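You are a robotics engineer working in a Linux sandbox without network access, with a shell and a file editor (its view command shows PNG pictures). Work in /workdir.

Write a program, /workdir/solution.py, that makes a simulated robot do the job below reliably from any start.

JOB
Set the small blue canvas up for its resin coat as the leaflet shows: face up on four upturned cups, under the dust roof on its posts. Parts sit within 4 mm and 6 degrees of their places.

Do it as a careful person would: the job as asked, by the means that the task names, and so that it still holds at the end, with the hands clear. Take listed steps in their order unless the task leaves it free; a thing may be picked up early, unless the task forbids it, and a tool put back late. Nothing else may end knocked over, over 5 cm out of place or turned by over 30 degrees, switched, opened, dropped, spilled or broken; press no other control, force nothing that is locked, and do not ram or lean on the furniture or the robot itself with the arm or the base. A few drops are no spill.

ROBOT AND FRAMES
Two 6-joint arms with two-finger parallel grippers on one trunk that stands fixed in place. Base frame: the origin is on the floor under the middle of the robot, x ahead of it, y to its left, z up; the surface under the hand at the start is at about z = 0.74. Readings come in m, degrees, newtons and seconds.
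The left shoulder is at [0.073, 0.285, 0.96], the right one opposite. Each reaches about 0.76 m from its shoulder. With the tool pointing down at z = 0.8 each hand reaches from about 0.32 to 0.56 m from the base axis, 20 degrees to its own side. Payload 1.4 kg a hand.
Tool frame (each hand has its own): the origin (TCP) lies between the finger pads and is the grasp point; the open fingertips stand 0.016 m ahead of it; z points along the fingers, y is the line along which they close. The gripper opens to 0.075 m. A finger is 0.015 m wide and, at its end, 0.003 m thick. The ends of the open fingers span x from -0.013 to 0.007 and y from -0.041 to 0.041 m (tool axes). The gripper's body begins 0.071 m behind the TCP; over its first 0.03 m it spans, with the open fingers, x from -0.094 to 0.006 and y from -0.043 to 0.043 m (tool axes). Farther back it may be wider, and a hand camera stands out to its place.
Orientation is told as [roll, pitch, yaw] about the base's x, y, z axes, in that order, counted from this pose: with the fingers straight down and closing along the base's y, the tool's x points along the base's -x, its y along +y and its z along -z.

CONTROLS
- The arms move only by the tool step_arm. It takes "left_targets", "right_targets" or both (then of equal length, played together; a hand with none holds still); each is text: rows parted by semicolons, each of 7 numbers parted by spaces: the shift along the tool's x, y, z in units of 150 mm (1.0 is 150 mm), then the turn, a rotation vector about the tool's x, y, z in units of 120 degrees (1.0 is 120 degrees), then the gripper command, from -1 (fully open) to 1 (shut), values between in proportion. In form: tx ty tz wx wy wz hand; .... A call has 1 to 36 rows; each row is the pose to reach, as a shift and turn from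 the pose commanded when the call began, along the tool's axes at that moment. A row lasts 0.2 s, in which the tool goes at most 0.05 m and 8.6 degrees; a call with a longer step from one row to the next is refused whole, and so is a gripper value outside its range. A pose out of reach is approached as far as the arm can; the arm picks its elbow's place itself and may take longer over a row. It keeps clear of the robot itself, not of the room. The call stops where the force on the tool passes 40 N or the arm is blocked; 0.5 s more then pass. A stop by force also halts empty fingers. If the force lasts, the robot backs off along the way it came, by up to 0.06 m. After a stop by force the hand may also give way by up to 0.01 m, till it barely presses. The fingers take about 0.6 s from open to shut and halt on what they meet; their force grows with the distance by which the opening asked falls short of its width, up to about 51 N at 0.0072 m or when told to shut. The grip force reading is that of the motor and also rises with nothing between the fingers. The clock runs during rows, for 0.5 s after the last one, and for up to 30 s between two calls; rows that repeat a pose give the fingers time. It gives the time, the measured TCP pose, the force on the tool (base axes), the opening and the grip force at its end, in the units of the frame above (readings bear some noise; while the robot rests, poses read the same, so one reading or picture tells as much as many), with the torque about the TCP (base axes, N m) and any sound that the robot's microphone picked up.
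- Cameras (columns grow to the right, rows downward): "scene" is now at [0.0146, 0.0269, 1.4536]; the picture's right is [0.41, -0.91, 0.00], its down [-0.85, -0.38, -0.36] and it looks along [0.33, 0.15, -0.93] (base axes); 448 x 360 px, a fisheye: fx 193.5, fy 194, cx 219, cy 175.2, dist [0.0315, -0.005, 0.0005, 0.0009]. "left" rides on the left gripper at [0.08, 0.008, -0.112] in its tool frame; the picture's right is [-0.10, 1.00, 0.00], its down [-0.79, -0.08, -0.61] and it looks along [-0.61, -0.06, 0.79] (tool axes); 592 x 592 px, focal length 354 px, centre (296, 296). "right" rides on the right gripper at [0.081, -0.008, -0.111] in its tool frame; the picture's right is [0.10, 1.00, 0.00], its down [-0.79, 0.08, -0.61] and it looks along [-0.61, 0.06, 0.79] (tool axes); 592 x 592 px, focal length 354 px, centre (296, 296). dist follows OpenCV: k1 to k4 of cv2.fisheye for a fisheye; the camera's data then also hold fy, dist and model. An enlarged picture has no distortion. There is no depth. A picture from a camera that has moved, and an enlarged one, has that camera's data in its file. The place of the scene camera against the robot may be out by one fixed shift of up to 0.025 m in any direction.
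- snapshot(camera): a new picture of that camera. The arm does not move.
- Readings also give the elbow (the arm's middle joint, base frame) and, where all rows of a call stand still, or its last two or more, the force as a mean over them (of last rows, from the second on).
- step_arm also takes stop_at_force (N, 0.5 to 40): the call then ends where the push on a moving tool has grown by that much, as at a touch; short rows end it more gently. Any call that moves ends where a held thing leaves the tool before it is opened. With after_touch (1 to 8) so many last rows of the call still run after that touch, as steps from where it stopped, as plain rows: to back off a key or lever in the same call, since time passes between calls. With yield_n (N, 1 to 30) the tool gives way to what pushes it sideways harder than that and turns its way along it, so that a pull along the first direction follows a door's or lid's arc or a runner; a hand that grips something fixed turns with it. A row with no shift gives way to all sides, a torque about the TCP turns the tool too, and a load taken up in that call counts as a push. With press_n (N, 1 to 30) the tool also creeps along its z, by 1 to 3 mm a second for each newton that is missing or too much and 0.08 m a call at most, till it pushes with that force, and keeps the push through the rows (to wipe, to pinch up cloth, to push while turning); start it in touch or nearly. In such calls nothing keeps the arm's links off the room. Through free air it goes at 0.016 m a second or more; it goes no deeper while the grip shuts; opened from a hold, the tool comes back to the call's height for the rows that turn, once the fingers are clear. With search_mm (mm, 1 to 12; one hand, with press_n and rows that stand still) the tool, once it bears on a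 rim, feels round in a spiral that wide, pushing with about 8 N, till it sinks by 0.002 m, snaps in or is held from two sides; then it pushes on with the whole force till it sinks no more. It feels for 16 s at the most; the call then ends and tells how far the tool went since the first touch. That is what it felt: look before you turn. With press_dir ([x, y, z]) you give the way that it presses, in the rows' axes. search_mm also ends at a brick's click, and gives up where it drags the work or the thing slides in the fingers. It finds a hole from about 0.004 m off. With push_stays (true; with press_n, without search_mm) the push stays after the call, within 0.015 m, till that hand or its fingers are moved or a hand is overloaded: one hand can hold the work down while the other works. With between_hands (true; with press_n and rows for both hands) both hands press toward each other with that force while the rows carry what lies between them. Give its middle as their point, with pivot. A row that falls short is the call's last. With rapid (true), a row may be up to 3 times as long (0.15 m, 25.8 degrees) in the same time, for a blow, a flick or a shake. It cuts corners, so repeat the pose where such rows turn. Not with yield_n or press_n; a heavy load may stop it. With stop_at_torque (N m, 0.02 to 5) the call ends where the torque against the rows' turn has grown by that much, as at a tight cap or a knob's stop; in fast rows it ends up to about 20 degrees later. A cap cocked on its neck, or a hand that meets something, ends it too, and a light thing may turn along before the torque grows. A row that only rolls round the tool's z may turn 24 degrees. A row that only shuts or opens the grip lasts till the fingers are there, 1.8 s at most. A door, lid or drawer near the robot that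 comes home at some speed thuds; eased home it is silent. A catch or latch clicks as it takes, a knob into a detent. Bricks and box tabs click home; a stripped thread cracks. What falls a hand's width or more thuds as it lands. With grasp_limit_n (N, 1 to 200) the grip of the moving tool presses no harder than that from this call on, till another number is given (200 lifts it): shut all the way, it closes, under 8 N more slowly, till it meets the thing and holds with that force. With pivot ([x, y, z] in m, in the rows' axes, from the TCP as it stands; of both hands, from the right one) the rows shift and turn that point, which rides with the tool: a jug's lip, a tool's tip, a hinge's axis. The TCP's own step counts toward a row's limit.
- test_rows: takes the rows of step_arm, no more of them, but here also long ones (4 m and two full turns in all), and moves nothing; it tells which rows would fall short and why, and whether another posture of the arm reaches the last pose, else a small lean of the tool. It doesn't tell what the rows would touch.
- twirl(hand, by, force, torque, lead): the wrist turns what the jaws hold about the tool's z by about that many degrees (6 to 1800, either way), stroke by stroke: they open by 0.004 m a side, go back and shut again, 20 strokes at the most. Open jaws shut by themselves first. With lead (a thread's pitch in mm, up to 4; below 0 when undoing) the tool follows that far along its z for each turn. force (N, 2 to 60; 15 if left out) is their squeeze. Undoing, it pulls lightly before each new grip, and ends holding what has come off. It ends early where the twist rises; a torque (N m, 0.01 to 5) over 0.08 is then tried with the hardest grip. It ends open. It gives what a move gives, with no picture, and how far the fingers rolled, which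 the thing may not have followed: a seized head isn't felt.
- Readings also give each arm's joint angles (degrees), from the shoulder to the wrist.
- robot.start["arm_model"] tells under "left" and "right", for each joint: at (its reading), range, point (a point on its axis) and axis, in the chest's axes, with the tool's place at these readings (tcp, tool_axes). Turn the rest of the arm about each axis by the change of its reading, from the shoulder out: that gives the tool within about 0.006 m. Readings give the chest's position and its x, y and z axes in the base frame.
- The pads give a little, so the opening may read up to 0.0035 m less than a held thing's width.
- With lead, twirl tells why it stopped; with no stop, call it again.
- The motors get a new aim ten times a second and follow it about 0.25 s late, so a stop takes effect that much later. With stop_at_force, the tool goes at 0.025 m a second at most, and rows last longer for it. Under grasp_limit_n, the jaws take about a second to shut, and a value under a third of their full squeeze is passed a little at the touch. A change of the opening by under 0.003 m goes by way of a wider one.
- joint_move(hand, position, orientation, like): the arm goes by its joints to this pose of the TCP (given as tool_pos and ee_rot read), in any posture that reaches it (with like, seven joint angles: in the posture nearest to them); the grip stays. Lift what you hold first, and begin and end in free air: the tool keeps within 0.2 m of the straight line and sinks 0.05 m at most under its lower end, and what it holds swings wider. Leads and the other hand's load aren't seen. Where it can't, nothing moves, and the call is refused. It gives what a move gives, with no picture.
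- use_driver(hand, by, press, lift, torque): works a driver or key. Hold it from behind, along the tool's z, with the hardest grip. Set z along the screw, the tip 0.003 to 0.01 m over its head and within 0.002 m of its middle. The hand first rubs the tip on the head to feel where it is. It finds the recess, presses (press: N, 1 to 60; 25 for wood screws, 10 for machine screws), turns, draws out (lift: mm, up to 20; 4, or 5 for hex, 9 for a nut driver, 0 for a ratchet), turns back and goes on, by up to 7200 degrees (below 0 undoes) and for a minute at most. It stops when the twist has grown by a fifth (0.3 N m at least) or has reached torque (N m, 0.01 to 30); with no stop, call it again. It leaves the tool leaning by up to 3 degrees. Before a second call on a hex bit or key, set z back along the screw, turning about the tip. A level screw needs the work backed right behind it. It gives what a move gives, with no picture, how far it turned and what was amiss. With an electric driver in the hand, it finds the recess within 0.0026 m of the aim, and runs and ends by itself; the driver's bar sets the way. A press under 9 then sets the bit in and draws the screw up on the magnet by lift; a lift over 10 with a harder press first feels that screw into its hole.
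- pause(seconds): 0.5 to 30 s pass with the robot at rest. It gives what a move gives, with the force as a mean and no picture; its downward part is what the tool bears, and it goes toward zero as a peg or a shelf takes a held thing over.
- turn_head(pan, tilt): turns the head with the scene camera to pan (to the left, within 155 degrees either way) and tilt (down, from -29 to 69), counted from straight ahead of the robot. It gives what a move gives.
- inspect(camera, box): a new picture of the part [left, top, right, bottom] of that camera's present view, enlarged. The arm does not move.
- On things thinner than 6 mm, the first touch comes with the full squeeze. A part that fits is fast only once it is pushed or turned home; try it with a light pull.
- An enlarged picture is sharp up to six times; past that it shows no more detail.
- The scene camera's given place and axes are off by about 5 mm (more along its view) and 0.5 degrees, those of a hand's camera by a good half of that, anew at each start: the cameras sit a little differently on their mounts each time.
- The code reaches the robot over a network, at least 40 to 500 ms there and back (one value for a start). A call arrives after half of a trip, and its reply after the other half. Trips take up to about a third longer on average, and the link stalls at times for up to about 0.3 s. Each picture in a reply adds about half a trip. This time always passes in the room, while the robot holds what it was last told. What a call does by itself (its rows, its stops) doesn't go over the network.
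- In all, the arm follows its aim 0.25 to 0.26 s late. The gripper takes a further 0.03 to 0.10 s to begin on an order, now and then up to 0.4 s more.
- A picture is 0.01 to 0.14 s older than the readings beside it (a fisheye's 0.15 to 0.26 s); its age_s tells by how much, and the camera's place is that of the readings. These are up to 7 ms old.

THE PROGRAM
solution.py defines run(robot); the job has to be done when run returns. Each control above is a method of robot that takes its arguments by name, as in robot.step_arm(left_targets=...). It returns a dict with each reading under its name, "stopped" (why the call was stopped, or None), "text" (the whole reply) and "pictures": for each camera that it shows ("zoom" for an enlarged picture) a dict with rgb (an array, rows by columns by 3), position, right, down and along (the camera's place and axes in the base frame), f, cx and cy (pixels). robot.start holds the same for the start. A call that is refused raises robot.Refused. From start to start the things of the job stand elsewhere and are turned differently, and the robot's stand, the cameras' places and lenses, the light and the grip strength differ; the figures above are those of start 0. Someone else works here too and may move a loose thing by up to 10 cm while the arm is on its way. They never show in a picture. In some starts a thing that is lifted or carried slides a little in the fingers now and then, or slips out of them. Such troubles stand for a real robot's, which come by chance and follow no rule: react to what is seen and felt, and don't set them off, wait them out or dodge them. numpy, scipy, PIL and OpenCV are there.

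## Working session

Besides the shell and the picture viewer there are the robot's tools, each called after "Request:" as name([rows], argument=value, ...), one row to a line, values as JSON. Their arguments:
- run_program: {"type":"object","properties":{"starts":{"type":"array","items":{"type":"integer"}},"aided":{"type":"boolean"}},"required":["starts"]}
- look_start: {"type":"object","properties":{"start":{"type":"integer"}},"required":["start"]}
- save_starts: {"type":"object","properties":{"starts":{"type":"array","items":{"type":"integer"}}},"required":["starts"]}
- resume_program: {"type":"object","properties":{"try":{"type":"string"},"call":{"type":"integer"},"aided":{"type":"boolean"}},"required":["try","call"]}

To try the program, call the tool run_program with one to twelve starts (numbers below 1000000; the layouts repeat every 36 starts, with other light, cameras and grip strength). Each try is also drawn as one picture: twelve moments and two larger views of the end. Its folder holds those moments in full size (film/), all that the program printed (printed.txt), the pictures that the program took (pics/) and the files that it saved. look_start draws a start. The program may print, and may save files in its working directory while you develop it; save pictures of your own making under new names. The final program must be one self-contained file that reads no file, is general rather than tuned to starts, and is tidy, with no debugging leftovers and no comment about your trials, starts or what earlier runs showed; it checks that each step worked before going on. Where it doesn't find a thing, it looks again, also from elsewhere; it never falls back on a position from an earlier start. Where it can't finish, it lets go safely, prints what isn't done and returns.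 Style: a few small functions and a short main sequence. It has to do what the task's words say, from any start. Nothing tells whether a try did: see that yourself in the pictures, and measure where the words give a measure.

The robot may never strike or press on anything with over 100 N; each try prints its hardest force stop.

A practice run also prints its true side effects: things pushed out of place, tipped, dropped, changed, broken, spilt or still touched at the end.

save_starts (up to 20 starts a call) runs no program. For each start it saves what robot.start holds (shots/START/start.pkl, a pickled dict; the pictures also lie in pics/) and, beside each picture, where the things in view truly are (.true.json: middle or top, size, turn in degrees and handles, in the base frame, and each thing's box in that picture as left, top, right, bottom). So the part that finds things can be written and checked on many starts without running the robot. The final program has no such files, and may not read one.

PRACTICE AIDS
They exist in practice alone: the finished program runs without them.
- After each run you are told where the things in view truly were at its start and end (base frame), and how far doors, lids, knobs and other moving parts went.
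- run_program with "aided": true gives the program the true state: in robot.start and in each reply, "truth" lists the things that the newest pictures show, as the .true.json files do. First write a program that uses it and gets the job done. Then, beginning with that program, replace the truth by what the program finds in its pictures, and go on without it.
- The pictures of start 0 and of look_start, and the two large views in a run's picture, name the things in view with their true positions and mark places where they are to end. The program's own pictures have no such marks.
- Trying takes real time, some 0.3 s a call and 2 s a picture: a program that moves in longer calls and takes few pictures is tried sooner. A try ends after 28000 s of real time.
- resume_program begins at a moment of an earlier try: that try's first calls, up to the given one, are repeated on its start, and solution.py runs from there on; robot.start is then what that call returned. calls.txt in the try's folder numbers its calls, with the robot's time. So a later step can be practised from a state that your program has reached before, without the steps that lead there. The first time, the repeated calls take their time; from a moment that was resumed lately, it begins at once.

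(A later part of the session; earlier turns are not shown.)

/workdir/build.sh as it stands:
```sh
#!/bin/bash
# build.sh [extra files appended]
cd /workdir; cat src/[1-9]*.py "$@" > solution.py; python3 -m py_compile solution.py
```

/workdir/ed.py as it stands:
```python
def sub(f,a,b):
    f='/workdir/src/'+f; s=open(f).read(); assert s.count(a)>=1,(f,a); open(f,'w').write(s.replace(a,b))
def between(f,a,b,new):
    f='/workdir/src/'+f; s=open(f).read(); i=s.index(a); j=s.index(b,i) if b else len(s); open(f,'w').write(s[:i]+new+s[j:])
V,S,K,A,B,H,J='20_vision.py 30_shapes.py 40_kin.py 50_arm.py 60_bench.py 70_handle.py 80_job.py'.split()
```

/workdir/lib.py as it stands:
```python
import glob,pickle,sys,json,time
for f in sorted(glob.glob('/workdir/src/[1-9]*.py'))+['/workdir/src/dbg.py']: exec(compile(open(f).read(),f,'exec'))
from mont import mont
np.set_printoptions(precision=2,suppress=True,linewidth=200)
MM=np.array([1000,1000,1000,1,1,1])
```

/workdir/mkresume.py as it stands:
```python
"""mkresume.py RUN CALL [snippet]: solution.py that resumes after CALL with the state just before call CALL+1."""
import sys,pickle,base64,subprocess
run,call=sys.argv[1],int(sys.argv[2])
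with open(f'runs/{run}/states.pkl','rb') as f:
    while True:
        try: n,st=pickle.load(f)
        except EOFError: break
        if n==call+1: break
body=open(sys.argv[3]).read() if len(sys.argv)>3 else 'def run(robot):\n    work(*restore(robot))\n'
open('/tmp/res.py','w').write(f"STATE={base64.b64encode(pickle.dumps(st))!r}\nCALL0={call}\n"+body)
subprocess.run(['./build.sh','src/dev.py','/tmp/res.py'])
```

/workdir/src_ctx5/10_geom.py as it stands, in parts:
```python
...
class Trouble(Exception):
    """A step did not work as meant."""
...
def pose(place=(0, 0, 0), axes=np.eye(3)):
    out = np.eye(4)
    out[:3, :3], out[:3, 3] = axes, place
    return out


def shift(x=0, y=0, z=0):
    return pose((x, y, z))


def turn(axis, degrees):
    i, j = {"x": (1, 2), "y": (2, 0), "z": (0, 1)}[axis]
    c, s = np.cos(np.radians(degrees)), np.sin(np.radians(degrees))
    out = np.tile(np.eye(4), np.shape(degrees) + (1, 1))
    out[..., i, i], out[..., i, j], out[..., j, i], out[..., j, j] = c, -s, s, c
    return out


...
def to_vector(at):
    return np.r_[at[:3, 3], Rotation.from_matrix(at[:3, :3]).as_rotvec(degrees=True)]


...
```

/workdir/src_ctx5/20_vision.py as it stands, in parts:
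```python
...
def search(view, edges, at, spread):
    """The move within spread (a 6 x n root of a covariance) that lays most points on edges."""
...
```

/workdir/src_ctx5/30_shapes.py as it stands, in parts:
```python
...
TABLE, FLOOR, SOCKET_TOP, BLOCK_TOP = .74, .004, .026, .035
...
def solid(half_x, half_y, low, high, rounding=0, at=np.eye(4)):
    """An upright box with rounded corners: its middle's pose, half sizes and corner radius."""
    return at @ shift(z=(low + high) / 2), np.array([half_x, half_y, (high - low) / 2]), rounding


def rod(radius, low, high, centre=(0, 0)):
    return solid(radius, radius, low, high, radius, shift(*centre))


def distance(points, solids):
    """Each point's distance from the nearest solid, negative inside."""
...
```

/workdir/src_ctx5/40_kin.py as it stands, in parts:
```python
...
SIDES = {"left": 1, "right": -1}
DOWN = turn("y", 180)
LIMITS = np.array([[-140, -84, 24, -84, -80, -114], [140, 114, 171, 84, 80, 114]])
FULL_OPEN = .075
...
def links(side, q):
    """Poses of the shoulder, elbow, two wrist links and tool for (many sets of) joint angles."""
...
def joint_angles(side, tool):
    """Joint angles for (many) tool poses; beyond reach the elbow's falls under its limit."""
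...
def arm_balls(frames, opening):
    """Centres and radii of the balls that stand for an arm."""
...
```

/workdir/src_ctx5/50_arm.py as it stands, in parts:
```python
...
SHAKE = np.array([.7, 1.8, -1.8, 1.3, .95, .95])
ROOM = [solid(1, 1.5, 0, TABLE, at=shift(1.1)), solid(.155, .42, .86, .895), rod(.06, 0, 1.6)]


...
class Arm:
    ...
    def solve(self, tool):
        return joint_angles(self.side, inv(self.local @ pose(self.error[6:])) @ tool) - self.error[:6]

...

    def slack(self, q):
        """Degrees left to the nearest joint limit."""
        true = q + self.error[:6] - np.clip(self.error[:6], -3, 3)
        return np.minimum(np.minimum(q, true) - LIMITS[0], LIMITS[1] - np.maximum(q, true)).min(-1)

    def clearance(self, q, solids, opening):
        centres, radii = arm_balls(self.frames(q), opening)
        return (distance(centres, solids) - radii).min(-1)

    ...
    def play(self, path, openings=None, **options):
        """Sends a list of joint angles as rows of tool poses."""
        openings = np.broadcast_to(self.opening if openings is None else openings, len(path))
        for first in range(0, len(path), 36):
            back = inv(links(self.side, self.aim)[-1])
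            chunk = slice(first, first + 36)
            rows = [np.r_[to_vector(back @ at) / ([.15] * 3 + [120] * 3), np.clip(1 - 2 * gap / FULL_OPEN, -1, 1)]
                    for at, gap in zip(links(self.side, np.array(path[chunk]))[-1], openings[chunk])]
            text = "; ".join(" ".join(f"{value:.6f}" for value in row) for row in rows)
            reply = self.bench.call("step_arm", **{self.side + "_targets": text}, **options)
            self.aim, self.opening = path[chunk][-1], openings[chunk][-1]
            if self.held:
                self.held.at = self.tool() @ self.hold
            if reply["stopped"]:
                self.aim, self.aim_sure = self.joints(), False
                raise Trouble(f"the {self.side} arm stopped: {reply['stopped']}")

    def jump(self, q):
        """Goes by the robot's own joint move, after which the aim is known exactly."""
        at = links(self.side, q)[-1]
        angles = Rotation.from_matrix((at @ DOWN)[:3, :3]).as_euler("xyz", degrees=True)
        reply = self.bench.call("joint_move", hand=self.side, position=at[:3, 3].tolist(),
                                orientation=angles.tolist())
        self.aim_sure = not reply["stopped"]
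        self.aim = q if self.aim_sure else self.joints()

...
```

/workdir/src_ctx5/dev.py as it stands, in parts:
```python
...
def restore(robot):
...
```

```bash
cd /workdir && cat > /tmp/s1.py <<'EOF'
import re
def rows_to(arm, tools):
    back = inv(links(arm.side, arm.aim)[-1])
    rows = [np.r_[to_vector(back @ at) / ([.15] * 3 + [120] * 3), -1] for at in tools]
    return "; ".join(" ".join(f"{v:.6f}" for v in r) for r in rows)
def run(robot):
    b, moves = restore(robot)
    out = []
    rng = np.random.default_rng(1)
    for side in ('right', 'left'):
        arm = b.arms[side]; s = SIDES[side]; arm.error = np.zeros(9); arm.local = pose()
        arm.jump(np.array([-20. * s, 20, 100, 20, 0, 0]))
        n = 0
        while n < (260 if side == 'right' else 60):
            tilt = rng.choice([rng.uniform(60, 88), rng.uniform(-20, 88)])
            t0 = shift(rng.uniform(.3, .55), s * rng.uniform(-.15, .6), rng.uniform(.78, .95)) @ turn('z', rng.uniform(-70, 70)) @ turn('y', -tilt) @ DOWN @ turn('z', rng.choice([90, -90, 0, rng.uniform(-180, 180)]))
            d = np.array([-1, rng.uniform(-.5, .5), rng.uniform(-.6, .6)]); d /= norm(d)
            tools = np.array([shift(*d * .004 * i) @ t0 for i in range(30)])
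            q = arm.solve(tools)
            cl = arm.clearance(q, ROOM[1:], .075)
            if arm.slack(q).min() < 2 or cl[0] < .05 or cl[-1] > .015: continue
            way = arm.aim + (q[0] - arm.aim) * np.linspace(0, 1, 8)[1:-1, None]
            r = robot.test_rows(**{side + '_targets': rows_to(arm, np.vstack([links(side, way)[-1], tools]))})
            out.append((side, q, r['text'])); n += 1
        arm.jump(arm.rest)
    pickle.dump(out, open('probe.pkl', 'wb'))
EOF
python3 mkresume.py 031_start42 23 /tmp/s1.py
```

```text
(no output)
```

Request:
resume_program(try="031_start42", call=23)

```text
start 42: the program ran to its end; ended at 68 s after 325 calls; force stops 0; side effects: none; picture: runs/034_start42/film.png
truly, at the start (base frame, m): drip tray middle [0.507, -0.016, 0.753], turned 90.0 degrees; riser cup middle [0.343, -0.385, 0.762], turned 150.0 degrees; riser cup middle [0.356, -0.273, 0.762], turned -87.0 degrees; riser cup middle [0.688, -0.302, 0.762], turned 52.0 degrees; riser cup middle [0.335, -0.151, 0.762], turned -80.0 degrees; small blue canvas middle [0.556, -0.245, 0.784], turned -90.0 degrees; roof post middle [0.47, -0.367, 0.804], turned -95.0 degrees; roof post middle [0.514, -0.372, 0.804], turned -95.0 degrees; roof post middle [0.558, -0.376, 0.804], turned -95.0 degrees; roof post middle [0.601, -0.38, 0.804], turned -95.0 degrees; dust roof middle [0.478, 0.296, 0.766], turned -82.0 degrees; yellow t-shirt middle [0.493, -0.631, 0.766], its own corners (two of the hem, then the upper outer ends) [[0.511, -0.639, 0.741], [0.477, -0.581, 0.741], [0.455, -0.544, 0.745], [0.559, -0.704, 0.741]], the middle of its top edge [0.492, -0.516, 0.741], 24% lying open; post holder middle [0.536, -0.374, 0.753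], turned -95.0 degrees; coating leaflet middle [0.737, 0.085, 0.873], turned -91.0 degrees; canvas block middle [0.556, -0.245, 0.757], turned -90.0 degrees
truly, at the end (base frame, m): drip tray middle [0.507, -0.016, 0.753], turned 90.0 degrees; riser cup middle [0.343, -0.385, 0.762], turned 150.0 degrees; riser cup middle [0.688, -0.302, 0.762], turned 52.0 degrees; riser cup middle [0.335, -0.151, 0.762], turned -80.0 degrees; small blue canvas middle [0.556, -0.245, 0.784], turned -90.0 degrees; roof post middle [0.47, -0.367, 0.804], turned -95.0 degrees; roof post middle [0.514, -0.372, 0.804], turned -95.0 degrees; roof post middle [0.558, -0.376, 0.804], turned -95.0 degrees; roof post middle [0.601, -0.38, 0.804], turned -95.0 degrees; dust roof middle [0.478, 0.296, 0.766], turned -82.0 degrees; yellow t-shirt middle [0.493, -0.631, 0.766], its own corners (two of the hem, then the upper outer ends) [[0.511, -0.639, 0.741], [0.477, -0.581, 0.741], [0.455, -0.544, 0.745], [0.559, -0.704, 0.741]], the middle of its top edge [0.492, -0.516, 0.741], 24% lying open; brown carton back bottom flap middle [0.372, 0.815, 0.751], turned to 0.0 degrees (shut 90.0, open 0.0)
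truly, parts that move: brown carton back bottom flap turns from 90 (shut) to 0 (open) degrees: 0 at the start, 0 to 0 on the way, 0 at the end
```

```bash
cd /workdir && cat > d1.py <<'EOF'
from lay import *
import re
P=pickle.load(open('runs/034_start42/probe.pkl','rb'))
from collections import Counter
why=Counter(); D=[]
for side,q,t in P:
    m=re.search(r'fall short: row ([\d, ]+) \(row (\d+): ([^;]*); short by ([\d.]+)',t)
    if not m: why['ok']+=1; D.append((side,q,None)); continue
    why[m[3],int(m[2])>7]+=1
    if int(m[2])>7 and 'body' in m[3]:
        k=int(m[2])-7-float(m[4])/.004
        D.append((side,q,k))
print(why)
if __name__=='__main__':
  for side,q,k in D:
    if k is None: continue
    qq=np.array([np.interp(k,range(30),c) for c in q.T]); fr=links(side,qq); c,r=arm_balls(fr,.075)
    d=distance(c,ROOM[1:])-r; i=d.argmin()
    print(side[0],qq.round().astype(int),'cl',round(d[i]*1000),'ball',i-len(r),(c[i]*1000).round().astype(int))
EOF
python3 d1.py | sort -k1,1 | awk 'NR%3==0' | head -70; python3 d1.py | head -1
```

```text
l [  47   -9  136   56  -13 -105] cl 7 ball -43 [170 425 895]
l [ 15 -37 148  44  17  31] cl 37 ball -65 [190 391 923]
l [ 36  -6 166 -36  -5  -3] cl 13 ball -14 [182 395 835]
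l [-49 -10 157  -6  57  46] cl 2 ball -14 [180 139 853]
l [-59  13 140 -12  44  40] cl 7 ball -14 [175  51 837]
l [-61  46 134 -61  22 102] cl -4 ball -11 [193  65 897]
l [-65  14 137 -13   5 -85] cl 5 ball -28 [167 -25 866]
l [-69  27 135 -47  14   7] cl 19 ball -32 [ 181 -107  863]
l [-74  39 103  35  34  -5] cl -14 ball -14 [165  62 896]
r [ -9  -4 154   8  25  29] cl -5 ball -14 [ 174 -358  866]
r [ 20 -73 165  49  -7 -99] cl 0 ball -41 [ 159 -229  903]
r [ 31  -5 152  15 -25 -53] cl -28 ball -14 [ 151 -155  874]
r [ 37  -2 151  18   4 -75] cl 9 ball -32 [ 171 -172  862]
r [ 41  19 137  25 -19 -94] cl 11 ball -14 [188 -44 850]
r [ 47  13 141  -5 -10 -16] cl -1 ball -14 [ 177 -135  852]
r [ 50  33 147 -14 -66  15] cl 1 ball -14 [ 176 -249  847]
r [ 52  17 127  32  19  54] cl -4 ball -54 [159 -14 890]
r [ 56  -3 149   6   0  90] cl -12 ball -49 [150 -85 878]
r [ 57   2 155 -36 -34 -18] cl 3 ball -14 [ 177 -101  845]
r [ 58  11 164 -40 -16  74] cl -2 ball -17 [ 181 -119  912]
r [ 58  28 134   9 -70 -38] cl 22 ball -16 [208 -53 908]
r [ 59  29 120  30 -11   3] cl -8 ball -14 [ 171 -140  893]
r [ 63  14 135  -7 -11  -2] cl -9 ball -14 [170 -92 865]
r [ 64   1 153 -44 -18  -7] cl -8 ball -14 [171 -71 865]
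r [ 64  25 146 -53 -18  -9] cl 17 ball -16 [185 -39 935]
r [ 65  56 113 -59 -30  80] cl 10 ball -11 [207  10 877]
r [ 66  34 108   8 -41 -48] cl 10 ball -14 [175  63 832]
r [ 67  26 137 -39 -46 -26] cl 20 ball -16 [184  -1 940]
r [ 70  20 142 -56 -35  -9] cl 9 ball -14 [177   4 836]
r [ 70  50  69  64 -11 -16] cl 4 ball -53 [166 116 880]
r [ 72  37 109 -17 -50 -32] cl 25 ball -14 [177 101 816]
r [ 74  31 102  43 -34   6] cl 2 ball -53 [164  19 874]
r [ 75  30 109  -6 -68 -41] cl -1 ball -14 [177  98 854]
r [ 84  30 120 -27 -38  69] cl -20 ball -49 [124 165 873]
r [-14  30 149 -13  64 -16] cl 1 ball -14 [ 179 -272  854]
r [-24  -2 156  -9 -29 -10] cl 9 ball -14 [ 187 -358  854]
r [-35  -3 148  35   0 -92] cl -11 ball -33 [ 149 -417  873]
r [-46  39 117  77  72  82] cl -2 ball -14 [ 176 -416  853]
r [-68  13 148  34  59 -35] cl 4 ball -27 [ 175 -404  899]
r [68 62 59 61  0  0] cl 15 ball -14 [194  35 893]
Counter({'ok': 200, ("the arm would meet the robot's body", True): 120})
```

```bash
cd /workdir && cat > d2.py <<'EOF'
from d1 import *
B_=[];OK=[]
for side,q,k in D:
    if k is None: OK+= [(side,q[i]) for i in (29,24,18)]
    else: B_.append((side,np.array([np.interp(k,range(30),c) for c in q.T])))
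B_.append(('right',joint_angles('right',pose([0.3955, -0.0144, 0.8233],Rotation.from_euler('xyz',[-83.8,-3.1,80],degrees=True).as_matrix())@DOWN)))
def balls(L): 
    X=[arm_balls(links(s,q),.075) for s,q in L]; return np.array([x[0] for x in X]),X[0][1]
cb,r=balls(B_); co,_=balls(OK)
def room(p): return [solid(p[0],p[1],p[2],p[3]), rod(p[4],0,1.6)]
def res(p):
    return np.r_[(distance(cb,room(p))-r).min(1), np.minimum((distance(co,room(p))-r).min(1),0)]*1000
s=least_squares(res,[.155,.42,.86,.895,.06],x_scale=.01,loss='soft_l1',f_scale=4); print(s.x)
e=res(s.x); nb=len(cb); print(np.percentile(e[:nb],[0,5,25,50,75,95,100]).round(), np.percentile(e[nb:],[0,2,5,10]).round(), e[nb-1])
d=distance(cb,room(s.x))-r
for i in np.argsort(-e[:nb])[:16]:
    side,q=B_[i]; fr=links(side,q); j=d[i].argmin()
    print(side[0],q.round().astype(int),round(e[i]),j-len(r),(cb[i,j]*1000).round(), 'uw',(fr[2][:3,3]*1000).round(),'w',(fr[3][:3,3]*1000).round())
EOF
python3 d2.py
```

```text
Counter({'ok': 200, ("the arm would meet the robot's body", True): 120})
[0.16 0.43 0.74 0.86 0.03]
[-26. -10.  -5.   1.   6.   9.  52.] [-12.  -3.   0.   0.] 9.365785364560237
l [ 15 -37 148  44  17  31] 52 -69 [202. 399. 898.] uw [ 166.  329. 1140.] w [ 197.  338. 1073.]
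r [ 22  -8 145  38  -9   7] 38 -62 [ 204. -220.  870.] uw [ 239. -226. 1084.] w [ 245. -224. 1010.]
r [ 20 -73 165  49  -7 -99] 30 -44 [ 175. -226.  893.] uw [  73. -296. 1090.] w [ 117. -280. 1032.]
r [ 45 -40 161  46 -40  20] 18 -65 [ 175. -297.  879.] uw [ 124. -235. 1088.] w [ 136. -223. 1016.]
r [ 70  75  75 -28 -64  60] 10 -11 [211. 122. 843.] uw [211. 122. 843.] w [232. 181. 804.]
r [ 56  53 132 -79 -65  75] 10 -11 [210. -75. 868.] uw [210. -75. 868.] w [249. -16. 847.]
r [ 65  56 113 -59 -30  80] 9 -11 [207.  10. 877.] uw [207.  10. 877.] w [236.  73. 852.]
r [ 63  57 116 -63 -72  68] 9 -11 [209.  -5. 869.] uw [209.  -5. 869.] w [240.  57. 844.]
r [ 67  55 112 -45 -72  60] 8 -11 [200.  23. 888.] uw [200.  23. 888.] w [225.  81. 850.]
r [ 55  48 139 -69 -23  78] 8 -11 [201. -98. 885.] uw [201. -98. 885.] w [239. -45. 850.]
r [68 62 59 61  0  0] 8 -53 [173. 132. 836.] uw [ 243.  160. 1009.] w [242. 158. 935.]
r [ 49  -3 144  34 -14  20] 8 -62 [ 175. -176.  858.] uw [ 196. -144. 1071.] w [ 200. -139.  997.]
r [70 42 82 55 -9  4] 8 -62 [175.  73. 857.] uw [ 210.  107. 1068.] w [210. 108. 994.]
r [ 59  29 120  30 -11   3] 7 -53 [173. -44. 829.] uw [ 225.  -21. 1012.] w [225. -20. 938.]
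r [ 67  26 135 -27  -5  17] 7 -53 [173.  39. 817.] uw [167. -50. 984.] w [187.  -2. 932.]
r [ 24  14 166   2 -72 -92] 7 -32 [ 173. -337.  822.] uw [ 193. -241.  972.] w [ 190. -242.  898.]
```

```bash
cd /workdir && cat >> d2.py <<'EOF'
print()
for p0 in ([.16,.43,.86,.06,.94,.06],[.16,.43,.89,.06,.94,.06]):
    def room(p): return [solid(p[0],p[1],0,p[2])]+[rod(p[3],0,p[4],(p[5],y)) for y in(.3,-.3)]
    s=least_squares(res,p0,x_scale=.01,loss='soft_l1',f_scale=4); print(s.x*1000)
    e=res(s.x); print(np.percentile(e[:nb],[0,5,25,50,75,95,100]).round(), np.percentile(e[nb:],[0,2,5,10]).round(), e[nb-1])
d=distance(cb,room(s.x))-r
for i in list(np.argsort(-e[:nb])[:8])+list(np.argsort(e[:nb])[:8]):
    side,q=B_[i]; fr=links(side,q); j=d[i].argmin()
    print(side[0],q.round().astype(int),round(e[i]),j-len(r),(cb[i,j]*1000).round(), 'tool',(fr[4][:3,3]*1000).round(),'w',(fr[3][:3,3]*1000).round())
EOF
python3 d2.py | tail -21
```

```text
[158.22 431.24 858.48  50.29 963.27  60.11]
[-26. -10.  -5.   1.   6.   9.  12.] [-19.  -3.   0.   0.] 9.73216599805278
[ 158.43  431.08  858.91   57.   1075.41 -232.68]
[-26. -10.  -5.   1.   6.   9.  52.] [-11.  -3.   0.   0.] 9.436244592642064
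l [ 15 -37 148  44  17  31] 52 -69 [202. 399. 898.] tool [227. 374. 908.] w [ 197.  338. 1073.]
r [ 22  -8 145  38  -9   7] 38 -62 [ 204. -220.  870.] tool [ 230. -264.  843.] w [ 245. -224. 1010.]
r [ 45 -40 161  46 -40  20] 18 -65 [ 175. -297.  879.] tool [ 211. -317.  892.] w [ 136. -223. 1016.]
r [ 70  75  75 -28 -64  60] 10 -11 [211. 122. 843.] tool [395. 144. 765.] w [232. 181. 804.]
r [ 56  53 132 -79 -65  75] 10 -11 [210. -75. 868.] tool [405. -85. 827.] w [249. -16. 847.]
r [ 65  56 113 -59 -30  80] 9 -11 [207.  10. 877.] tool [393. 124. 802.] w [236.  73. 852.]
r [ 63  57 116 -63 -72  68] 9 -11 [209.  -5. 869.] tool [396. -14. 823.] w [240.  57. 844.]
r [ 67  55 112 -45 -72  60] 8 -11 [200.  23. 888.] tool [381.  15. 824.] w [225.  81. 850.]
r [ 73  38 122 -20 -58 -42] -26 -14 [156.  44. 763.] tool [301.  63. 793.] w [168.  54. 901.]
r [ 66   5 160 -70  -2   0] -13 -14 [170. -53. 861.] tool [225.  63. 937.] w [155. -83. 995.]
r [ 78  80  30  78 -43 -12] -12 -14 [148.  76. 871.] tool [257. 128. 784.] w [164. 210. 904.]
r [ 63  14 135  -7 -11  -2] -11 -14 [170. -92. 865.] tool [258.  23. 828.] w [200. -25. 983.]
r [ 67   7 147 -43 -18  -7] -10 -14 [171. -41. 865.] tool [267.  66. 906.] w [ 172.  -39. 1004.]
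r [ 64   1 153 -44 -18  -7] -10 -14 [171. -71. 865.] tool [272.  29. 908.] w [ 170.  -71. 1004.]
l [-67  15 133 -26  21  13] -10 -14 [172.  12. 862.] tool [281. -88. 878.] w [191.  -5. 999.]
r [ 52  -8 165 -40   6   3] -9 -14 [ 173. -158.  849.] tool [249. -32. 872.] w [ 183. -142.  986.]
```

View /workdir/runs/033_start42/film.png

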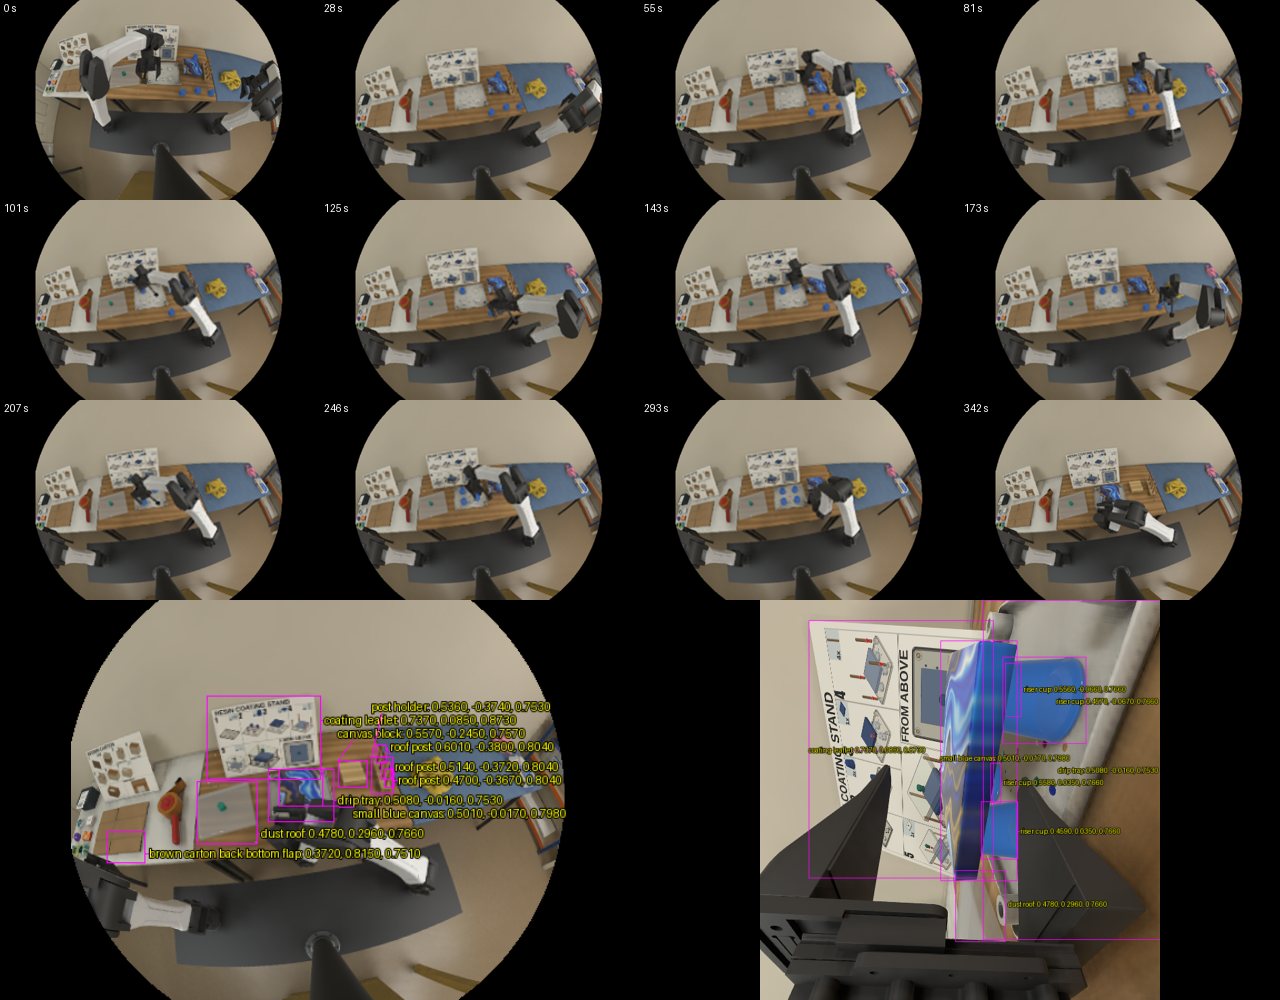

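```bash
cd /workdir && cat > /tmp/e.py <<'EOF'
import sys; sys.path.insert(0,'/workdir')
from ed import *
sub(A,'''ROOM = [solid(1, 1.5, 0, TABLE, at=shift(1.1)), solid(.155, .42, .86, .895), rod(.06, 0, 1.6)]
''','''ROOM = [solid(1, 1.5, 0, TABLE, at=shift(1.1)), solid(.14, .41, 0, .84), rod(.06, 0, 1.6)]
# The space round the robot's body that its controller keeps the arms out of.
BODY = [solid(.168, .44, 0, .868)] + [rod(.06, 0, .973, (.06, .3 * side)) for side in SIDES.values()]
''')
between(A,'    def slack(self, q):','    def clearance','''    def slack(self, q):
        """Degrees left to the nearest joint limit, or their like left to the robot's body."""
        true = q + self.error[:6] - np.clip(self.error[:6], -3, 3)
        joints = np.minimum(np.minimum(q, true) - LIMITS[0], LIMITS[1] - np.maximum(q, true)).min(-1)
        centres, radii = arm_balls(links(self.side, q), FULL_OPEN)
        return np.minimum(joints, 2000 * ((distance(centres, BODY) - radii).min(-1) - .004))

''')
sub(A,'''            if reply["stopped"]:
                self.aim, self.aim_sure = self.joints(), False
                raise Trouble(f"the {self.side} arm stopped: {reply['stopped']}")
''','''            if reply["stopped"] or "out of reach" in reply["text"]:
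                self.aim, self.aim_sure = self.joints(), False
                raise Trouble(f"the {self.side} arm stopped: {reply['stopped'] or 'out of reach'}")
''')
sub(A,'''self.aim_sure = not reply["stopped"]''','''self.aim_sure = not reply["stopped"] and abs(self.joints() - q).max() < 5''')
EOF
python3 /tmp/e.py; cat b8.py; time python3 b8.py
```

```text
from lay import *
slants = np.arange(-40, 41, 5)[:, None]
grasps = (shift(.012 - CANVAS_HALF, 0, CANVAS_THICK / 2) @ turn("z", slants) @ turn("y", 90)
              @ turn("z", np.array([90, -90])) @ inv(PINCH)).reshape(-1, 4, 4)
def one(n):
    b=fake(n); tray=b.the('tray'); cv=b.the('canvas'); cv.place=shift(z=.049)
    b.parts=[p for p in b.parts if p.name!='cup']+[Part('cup',tray.at@shift(*c,FLOOR)) for c in PADS]
    out=f'{n:2d}'
    for arm in b.arms.values():
        h,w=edge_ways(arm,cv.at,grasps); t,w2=edge_ways(arm,b.goal(cv),grasps,SHORT)
        c=h+t+np.repeat(slants / 25, 2) ** 2; i=c.argmin()
        out+=f' | {arm.side[0]} {c[i]:5.0f} sl {np.repeat(slants,2)[i]:3d} f{i%2}'
        for way in (w[i],w2[i]):
            u,s=tipping(*way)[1][[0,-1]]@grasps[i]; q=arm.solve(np.array([u@OUTSIDE,u,s]))
            out+=f'  {yaw(way[0]):4.0f} p{way[1]:2d} s{arm.slack(q).min():3.0f} c{arm.clearance(q,arm.obstacles(cv),FULL_OPEN).min()*1000:3.0f}'
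    return out
from multiprocessing import Pool
for o in Pool(2).map(one,range(24)): print(o)
 0 | l     9 sl  15 f1   -90 p16 s 36 c  2   -89 p10 s 12 c  5 | r    18 sl -20 f0     0 p28 s  2 c  3    91 p10 s  7 c 11
 1 | l   466 sl  25 f0   -96 p 6 s-38 c 52   -89 p28 s  5 c -1 | r    13 sl  15 f0    -6 p12 s  7 c  3     1 p26 s  9 c 13
 2 | l     7 sl  -5 f1    -3 p 8 s 11 c  3   -93 p16 s  6 c 16 | r    12 sl -20 f0    -3 p20 s  4 c  2    87 p12 s  8 c  5
 3 | l    17 sl -30 f0     2 p 8 s 11 c  1     8 p18 s  8 c 16 | r    11 sl   0 f1     2 p22 s  6 c  4     8 p18 s 17 c 17
 4 | l    16 sl  10 f1   -94 p28 s 38 c  3   -93 p16 s  7 c 12 | r    22 sl -10 f1    -4 p26 s  5 c  4    87 p14 s  2 c  2
 5 | l    18 sl -20 f1    -2 p10 s 11 c  4    -6 p22 s  9 c  3 | r     9 sl -15 f1    -2 p20 s  6 c  4    -6 p16 s  6 c 10
 6 | l     9 sl  -5 f1     0 p 8 s 10 c  3    -0 p16 s  5 c 17 | r     8 sl -10 f1     0 p18 s  4 c  4    -0 p10 s 10 c 13
 7 | l    14 sl  20 f0   -76 p14 s  7 c  4    -1 p26 s 11 c  4 | r    13 sl  -5 f1    14 p26 s  8 c  4    89 p10 s  6 c  6
 8 | l    49 sl  20 f0   -86 p16 s  3 c -3   -92 p20 s  2 c -2 | r    11 sl   0 f0     4 p22 s  7 c  4    88 p16 s  7 c  7
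 9 | l    10 sl  15 f1   -88 p20 s 37 c  2   -88 p12 s  6 c  6 | r    14 sl -20 f0     2 p24 s  7 c  2    92 p10 s  7 c 11
10 | l    11 sl  -5 f1    -2 p 8 s 12 c  3   -84 p14 s  6 c  8 | r     8 sl -10 f1    -2 p18 s  7 c  4     6 p16 s 12 c 15
11 | l    13 sl   5 f1     0 p 8 s  2 c  3  -102 p16 s  6 c 17 | r     9 sl   0 f1     0 p22 s  5 c  4   -12 p12 s  6 c 17
12 | l    13 sl  15 f1   -90 p24 s 36 c  3   -93 p 8 s 10 c  6 | r    20 sl  10 f0     0 p28 s  3 c  4    87 p18 s  8 c  4
13 | l     7 sl  -5 f1     0 p 8 s  9 c  3   -90 p16 s  6 c  9 | r    12 sl -10 f0     0 p24 s  5 c  3    90 p 8 s  9 c 11
14 | l    13 sl  15 f0   -85 p24 s  8 c  4     1 p16 s  6 c 10 | r    10 sl -15 f1     5 p22 s  4 c  4     1 p12 s  7 c  9
15 | l     7 sl  -5 f1     2 p 8 s  8 c  3   -89 p16 s  6 c  9 | r    10 sl -15 f1     2 p18 s  8 c  4     1 p20 s  9 c 11
16 | l   744 sl  25 f0  -101 p 6 s-51 c 44   -92 p28 s  5 c -1 | r    12 sl  15 f0   -11 p10 s  8 c  3    -2 p26 s  6 c 13
17 | l    12 sl   0 f1   -89 p24 s 29 c  4   -95 p16 s  6 c 13 | r    15 sl -15 f0     1 p26 s  6 c  3    85 p16 s  8 c 17
18 | l     9 sl -10 f1     1 p10 s  7 c  3   -89 p18 s  9 c  4 | r    13 sl -15 f0     1 p24 s  6 c  3    91 p10 s 10 c 12
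19 | l   174 sl  15 f0   -90 p 8 s-20 c -5     0 p16 s  6 c 10 | r     9 sl -15 f1     0 p20 s  4 c  4     0 p14 s 11 c  9
20 | l    11 sl   0 f1   -10 p 8 s 11 c  3   -98 p16 s  6 c 15 | r     9 sl -15 f1   -10 p18 s  7 c  4    -8 p16 s  5 c 10
21 | l     9 sl -10 f1     9 p 8 s  5 c  3   -87 p18 s  8 c  4 | r    13 sl  -5 f0     9 p26 s  4 c  3    93 p12 s  7 c 12
22 | l    12 sl  10 f0   -85 p20 s 12 c  2     2 p14 s  6 c 14 | r    14 sl   0 f0     5 p24 s  6 c  4     2 p22 s  7 c 16
23 | l     9 sl -10 f1     0 p 8 s 12 c  3    -5 p20 s  8 c 16 | r     8 sl  -5 f1     0 p20 s  4 c  4    -5 p12 s  8 c 15
real	0m29.655s
user	0m57.872s
sys	0m0.099s
```

```bash
cd /workdir && sed -n '/== post/,$p' runs/031_start57/log.txt | grep "== \|align/feel post\| miss \| foot \|TROUBLE\|easiest" | sed 's/  */ /g; s/\[ /[/g' | awk '/align\/feel/{n++; s=$0; sub(/.* E /,"E",s); l=$0; sub(/.*lean /,"",l); sub(/ d .*/,"",l); if(n%2==0) last=" near" prev " head" s " lean" l; else prev=s; next} / miss /{m=$0; sub(/.*miss/,"miss",m); c=$1; next} /foot/{f=$0; sub(/.*foot/,"foot",f); if(m) printf "%s %s %s %s", c, m,last,f; else printf " %s", f; m=""; next} /TROUBLE/{print " XX"; next} {print "\n" substr($0,1,110)}' | head -50
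```

```text
[197 409s] == post [350.9 -349.4 744. ] yaw 0.0 lean 0.0 -> [427.2 127.3 744. ] yaw 92.9 lean 0.0

[197 409s] easiest right 4.2
[214 miss [0.9 -0.1 1.9]  nearE[-4.1 -0.5 -0.1] headE[-4.1 -0.5 -0.1] lean0.7 foot [5.4 1.1 0.3] XX

[226 471s] == post [105.4 -516.4 933.8] yaw -70.4 lean 29.4 -> [427.2 127.3 744. ] yaw 20.9 lean 0.0
[236 miss [-0.2 -0.8 0. ]  nearE[-3.9 -0.5 0. ] headE[-3.9 -0.5 0. ] lean0.8 foot [11.6 3.3 0.2] XX

[248 514s] == post [103.1 -513.7 932.8] yaw -70.7 lean 29.7 -> [427.2 127.3 744. ] yaw 20.9 lean 0.0
[258 miss [-0.2 -0.2 -2.9]  nearE[-4.3 -0.3 0. ] headE[-4.3 -0.3 0. ] lean1.5 foot [0.4 1.8 -0.6] XX

[270 556s] == post [105.7 -513.4 932.9] yaw -70.4 lean 30.7 -> [427.9 127.2 744. ] yaw 20.8 lean 0.0
[292 miss [-2.1 -2.1 -0.1]  nearE[-3.7 -0.9 -0.1] headE[-3.7 -0.9 -0.1] lean0.6 foot [15.3 4.8 -10.4] XX

[304 618s] == post [104.9 -516.1 933.1] yaw -70.6 lean 29.6 -> [418.9 126.2 744. ] yaw 22.4 lean 0.0
[326 miss [1.7 -0.5 0.1]  nearE[-3.5 -0.5 0.1] headE[-3.5 -0.5 0.1] lean0.2 foot [-0.1 -1.1 -1.6] XX

[338 680s] == post [104.7 -514.9 934.3] yaw -70.5 lean 29.5 -> [418.8 126.2 744. ] yaw 22.4 lean 0.0
[354 miss [-1.1 0.2 -3.1]  nearE[-3.6 -0.3 -0.1] headE[-3.6 -0.3 -0.1] lean0.8 foot [5.7 3.3 -0.1] XX

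[366 730s] == post [101.7 -515.7 934.9] yaw -70.7 lean 29.6 -> [418.8 126.2 744. ] yaw 22.4 lean 0.0
[388 miss [0.4 -0.3 -3.4]  nearE[-2.1 -0.4 -0.4] headE[-2.1 -0.4 -0.4] lean0.9 foot [3.8 3.3 -0.4] XX

[400 791s] == post [104.4 -515.4 932.7] yaw -70.5 lean 29.8 -> [418.8 126.2 744. ] yaw 22.4 lean 0.0
[413 miss [0.5 -0.2 2.6]  nearE[-3.9 -0.8 -0.4] headE[-3.9 -0.8 -0.4] lean1.1 foot [0.6 -0.1 -4.4] foot [0.4 -0.4 -19.4]
[429 841s] == post [394.7 -350.8 744. ] yaw 0.0 lean 0.0 -> [249.1 113. 744. ] yaw 94.4 lean 0.0

[429 841s] easiest right 1.9
[452 miss [0.7 0.9 0.7]  nearE[-1.5 -4.9 5.1] headE[-0.6 -1. 1.7] lean0.5 foot [2.5 4.5 1.5] XX

[464 913s] == post [111.3 -533.1 915.2] yaw -69.5 lean 10.1 -> [249.1 113. 744. ] yaw 70.4 lean 0.0
[486 miss [0.3 0.4 1.9]  nearE[-1. -4.9 5.8] headE[-0.2 -0.6 1.9] lean0.8 foot [2.9 4.8 1.5] XX

[498 974s] == post [112.2 -535. 914.6] yaw -69.8 lean 10.2 -> [249.1 113. 744. ] yaw 70.4 lean 0.0
[520 miss [0.4 3. 2.7]  nearE[-1. -4.3 6. ] headE[-0.2 -0.6 2.7] lean0.2 foot [-1.2 -1.1 -4.7] foot [-0.9 -0.9 -20.3]
[536 1038s] == post [439. -352.1 744. ] yaw 0.0 lean 0.0 -> [435. -83.9 744. ] yaw 94.3 lean 0.0

[536 1038s] easiest right 1.8
[556 miss [0.3 -0.1 -0.3]  nearE[-2.8 -3.3 3.9] headE[-1.2 -1.8 1.6] lean1.0 foot [5.9 1.8 0.9] XX

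[568 1101s] == post [107.5 -541. 919. ] yaw -69.7 lean 7.9 -> [435.1 -83.8 744. ] yaw 40.3 lean 0.0
[575 miss [0.1 -0.1 0. ]  nearE[-2. -2.6 1. ] headE[-1.5 -2. 0. ] lean2.0 foot [5.6 1.1 -0.4] XX

[587 1135s] == post [109.1 -540.7 913.4] yaw -69.6 lean 7.3 -> [435.4 -83.5 744. ] yaw 40.3 lean 0.0
[597 miss [-0. 0.5 2.3]  nearE[-1.7 -2.1 0.8] headE[-1.3 -1.5 0.3] lean1.8 foot [-0.2 -0.5 -9.1] foot [0. -0.5 -20.4]
[613 1179s] == post [483.1 -353.3 744. ] yaw 0.0 lean 0.0 -> [265.2 -96.5 744. ] yaw 94.1 lean 0.0

[613 1179s] easiest right 1.7
[627 miss [0.6 0.5 -0.9]  nearE[-2. -2.1 3.1] headE[0.3 -0.3 0.1] lean0.0 foot [0. -0.2 -7. ] foot [-0. -0.2 -21. ]
```

```bash
cd /workdir && awk -F'[][ ]' '$2>=197 && $2<=218' runs/031_start57/log.txt | sed 's/  */ /g' | cut -c1-190; cat src/dbg.py lib.py c4.py; ls runs/031_start57/ | head -3;  ls runs/031_start57/pics | head -3
```

```text
[197 409s] fit107 update/refit canvas sh 0.75 n 179 [347.2 16.5 789. ] yaw 93.5 lean 0.0 d [ 0.2 -0. 0. ] T [364, 24, 798] -177.0 0 E [-0.4 0.4 -0. ]
[197 409s] == post [ 350.9 -349.4 744. ] yaw 0.0 lean 0.0 -> [427.2 127.3 744. ] yaw 92.9 lean 0.0
[197 409s] easiest right 4.2
[198 419s] pick_from_above/travel r n14 [ 300.3 -345.8 877. ] lag [ 1.5 -1.9 0.1] q [ -9 -26 154 10 2 4] w 36.3 g 0.0 F [4.3, -2.3, 2.1]
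[199 419s] fit108 pick_from_above/register post sh 0.77 n 65 [ 341.5 -350.8 742.7] yaw 0.0 lean 0.7 d [-9.4 -1.4 -1.3] T [366, -341, 804] -92.0 0 E [-7.9 -1.1 -1.3]
[200 422s] pick_from_above/glide r n13 [ 325. -347. 846.5] lag [ 0.6 -0.4 0.3] q [ -9 -16 157 -4 2 4] w 36.3 g 0.1 F [1.9, 1.5, 0.1]
[201 422s] fit109 pick_from_above/register post sh 0.95 n 76 [ 350.3 -350.5 743.8] yaw -0.1 lean 0.1 d [-0.6 -1.1 -0.2] T [366, -341, 804] -92.0 0 E [ 0.8 -1.5 -0.2]
[202 427s] pick_from_above/glide r n18 [ 344.6 -349.4 823.1] lag [ 1.1 -0.8 -0.1] q [ -9 -4 156 -13 2 3] w 36.3 g 0.0 F [2.2, -1.2, -1.9]
[203 429s] take/grip r n8 [ 344.6 -349.4 823.1] lag [ 1.1 -0.7 -0.1] q [ -9 -4 156 -13 2 3] w 10.6 g 50.8 F [1.2, -0.1, 0.8]
[204 433s] step/glide r n18 [ 342.6 -348.1 868.8] lag [-0.9 0.5 0.6] q [ -8 -15 150 3 2 4] w 10.6 g 50.7 F [1.0, -0.8, 1.6]
[205 439s] align/travel r n18 [421. 123. 882.] lag [-0.3 -2. 4.9] q [ 54 48 63 33 -23 -31] w 10.6 g 49.7 F [-0.4, -2.3, 0.1]
[206 441s] step/glide r n11 [419.6 124.5 872.1] lag [-1.7 -0.5 -5. ] q [ 54 50 61 34 -23 -31] w 10.6 g 49.8 F [-1.3, -1.1, -0.5]
[207 441s] fit110 feel/register tray sh 0.92 n 66 [350.4 17.7 742.9] yaw 92.7 lean 0.1 d [ 2.8 -0.4 2.9] T [364, 26, 753] -87.0 0 E [ 2.8 -0.4 2.9]
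[207 441s] fit111 align/feel post sh 0.95 n 72 [427.4 127.8 790.1] yaw 21.3 lean 3.0 d [5.8 1.2 0.1] T [445, 136, 850] -70.0 1 E [-4.4 -0.6 -0. ]
[208 441s] fit112 align/feel tray sh 0.95 n 19 [348. 18.3 740. ] yaw 93.0 lean 0.0 d [0.4 0.2 0. ] T [364, 26, 753] -87.0 0 E [0.4 0.2 0. ]
[208 441s] fit113 align/feel post sh 0.00 n 0 [427.4 127.8 790.1] yaw 21.3 lean 3.0 d [0. 0. 0.] T [445, 136, 850] -70.0 1 E [-4.4 -0.6 -0. ]
[209 447s] align/glide r n20 [421. 125.3 854.1] lag [-1.3 -0.5 -3.4] q [ 53 54 57 36 -21 -32] w 10.6 g 50.2 F [-3.2, -5.2, -0.3]
[210 447s] fit114 feel/register tray sh 0.93 n 56 [347. 19. 739.8] yaw 93.0 lean 0.0 d [-0.6 0.9 -0.2] T [364, 26, 753] -87.0 0 E [-0.6 0.9 -0.2]
[210 447s] fit115 align/feel post sh 0.85 n 63 [428.7 126.4 774.8] yaw 20.8 lean 0.4 d [ 5.5 0.7 -0.2] T [450, 135, 835] -71.0 4 E [-4.7 -0.5 -0.2]
[211 447s] fit116 align/feel tray sh 0.75 n 15 [348. 18.2 740. ] yaw 92.9 lean 0.0 d [0.4 0.1 0. ] T [364, 26, 753] -87.0 0 E [0.4 0.1 0. ]
[211 447s] fit117 align/feel post sh 0.00 n 0 [428.7 126.4 774.8] yaw 20.8 lean 0.4 d [0. 0. 0.] T [450, 135, 835] -71.0 4 E [-4.7 -0.5 -0.2]
[211 447s] miss [ 1.5 -0.9 1.8]
[212 452s] step/glide r n17 [421. 124.9 854.5] lag [-0.9 -0.7 -1.7] q [ 53 54 57 37 -21 -32] w 10.6 g 50.1 F [-2.9, -4.4, -1.1]
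[213 452s] fit118 feel/register tray sh 0.93 n 57 [347.1 18.5 740.1] yaw 92.9 lean 0.1 d [-0.6 0.4 0.1] T [364, 26, 753] -87.0 0 E [-0.6 0.4 0.1]
[213 452s] fit119 align/feel post sh 0.84 n 62 [428. 127.2 774.9] yaw 20.7 lean 0.7 d [ 5.4 1.2 -0.2] T [449, 135, 835] -71.0 4 E [-4.1 -0.5 -0.1]
[214 452s] fit120 align/feel tray sh 0.75 n 15 [348. 18.2 740. ] yaw 92.9 lean 0.0 d [0.4 0.1 0. ] T [364, 26, 753] -87.0 0 E [0.4 0.1 0. ]
[214 452s] fit121 align/feel post sh 0.00 n 0 [428. 127.2 774.9] yaw 20.7 lean 0.7 d [0. 0. 0.] T [449, 135, 835] -71.0 4 E [-4.1 -0.5 -0.1]
[214 452s] miss [ 0.9 -0.1 1.9]
[215 453s] step/glide r n1 [421.4 124.5 854.6] lag [-0.2 -0.8 -1.5] q [ 53 53 58 36 -21 -32] w 10.6 g 49.8 F [-1.1, -2.7, -1.0]
[216 459s] step/glide r n26 [424.4 124.8 845.2] lag [ 2.7 -0.6 6.2] q [ 53 54 60 33 -21 -32] w 10.6 g 49.8 F [-2.5, -3.3, 0.8]
[217 459s] fit122 lowered/register tray sh 0.95 n 55 [347.6 17.7 739.8] yaw 93.0 lean 0.1 d [-0. -0.4 -0.2] T [364, 26, 753] -87.0 0 E [-0. -0.4 -0.2]
[217 459s] foot [5.4 1.1 0.3]
[217 459s] TROUBLE a post does not enter its socket
def campose(c): 
    u,_,vt=np.linalg.svd(np.array([c['right'],c['down'],c['along']]).T)
    return pose(c['position'],u@vt)
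def draw(view,shape,at,img=None,col=(255,0,0)):
    img=view.rgb.copy() if img is None else img
    e=shape((inv(at)@view.at)[:3,3]); px=view.pixels(apply(at,e[:,:3]))
    ok=sample(view.free,px[None])[0]>0
    for p in px[ok]: cv2.circle(img,(int(p[0]*16),int(p[1]*16)),14,col,-1,cv2.LINE_AA,4)
    return img
def fitdims(data,mk,D,keys,spread=(.012,.012,.012,3,3,3),reaches=(14,12,10,8,6,5,4,4,3,3,3)):
    data=[list(d) for d in data]; D=dict(D); S=np.diag(spread); n=len(keys)
    for reach in reaches:
        A=[];b=[];W=[]
        for j,(v,at) in enumerate(data):
            eye=(inv(at)@v.at)[:3,3]; e=mk(D)(eye)
            seen=sample(v.free,v.pixels(apply(at,e[:,:3]))[None])[0]>0
            st,rates,col=crossings(v,e,at,reach); off,w=nearest_edges(st,col,reach)
            J=np.zeros((len(off),n+6*len(data))); J[:,n+6*j:n+6*j+6]=rates@S
            for i,k in enumerate(keys):
                for eps in (1e-9,-1e-9):
                    e2=mk({**D,k:D[k]+eps})(eye)
                    if len(e2)==len(e): break
                J[:,i]=np.sum((e2-e)[seen,:3]/eps*rates[:,:3],1)*.002
            A.append(J);b.append(off);W.append(w)
        A=np.vstack(A);b=np.concatenate(b);W=np.concatenate(W);x=np.zeros(A.shape[1])
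        for _ in range(5):
            t=W/(1+((b-A@x)/(reach/3))**2)**2
            H=A.T*t@A+np.eye(len(x)); x=np.linalg.solve(H,A.T@(t*b))
        for i,k in enumerate(keys): D[k]+=x[i]*.002
        for j,d in enumerate(data): d[1]=d[1]@from_vector(S@x[n+6*j:n+6*j+6])
    sd=np.sqrt(np.diag(inv(H)))
    print({k:(round(float(D[k])*1000,2),round(float(sd[i])*2,2)) for i,k in enumerate(keys)},np.mean(abs(b-A@x)<1.5))
    return D,data
def loadfits(run):
    out={}
    with open(f'/workdir/runs/{run}/fits.pkl','rb') as f:
        while True:
            try: d=pickle.load(f)
            except EOFError: break
            out[d['n']]=d
    return out
def mkviews(d):
    vs=[]
    for png,at,f,c in d['views']:
        im=cv2.imdecode(png,cv2.IMREAD_UNCHANGED)
        v=View(dict(rgb=np.ascontiguousarray(im[...,:3]),f=f,cx=c[0]+.5,cy=c[1]+.5),at); v.free=np.ascontiguousarray(im[...,3]); vs.append(v)
    return vs
import glob,pickle,sys,json,time
for f in sorted(glob.glob('/workdir/src/[1-9]*.py'))+['/workdir/src/dbg.py']: exec(compile(open(f).read(),f,'exec'))
from mont import mont
np.set_printoptions(precision=2,suppress=True,linewidth=200)
MM=np.array([1000,1000,1000,1,1,1])
from c3 import *
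R=[]
for run,n,F,mount,tt in cases():
    d=F[n]; b=Bench.__new__(Bench); b.parts=[Part(nm,at) for nm,at,me in d['parts']]
    part=next(p for p,x in zip(b.parts,d['parts']) if x[2]); a=FakeArm(b,'right'); a.mount=mount; a.held=part; part.place=pose()
    v=hv(F[n-1],mount); a.aim=a.solve(v.at@inv(mount)); a.taken=inv(mkviews(d)[0].at@inv(mount))@d['guess']
    a.look=lambda:v; b.look=lambda p:mkviews(F[n+1])[0]
    t=min((x for x in d['truth'] if x['name']=='roof post'),key=lambda x:norm(np.array(x['centre'][:2])+b.the('tray').at[:2,3]-tt['centre'][:2]-d['at'][:2,3]))
    E=lambda at:1000*(apply(at,[0,0,.06])-apply(b.the('tray').at,[0,0,.013])-t['centre']+tt['centre'])
    fs=[]; f0=Fit.__init__
    def f1(s,*x): f0(s,*x); fs.append(s)
    Fit.__init__=f1; feel(a); Fit.__init__=f0
    print(run[-2:],n,'sh',*[f'{f.share:.2f}' for f in fs],'hand',E(fs[1].at).round(1),'both',E(part.at).round(1),f"lean {lean(fs[1].at):.1f} {lean(part.at):.1f} {t['tilt']}")
    R.append([norm(E(fs[1].at)[:2]),norm(E(part.at)[:2])])
print(np.median(R,0))
calls.txt
film
film.png
000_left.json
000_left.png
000_right.json
```

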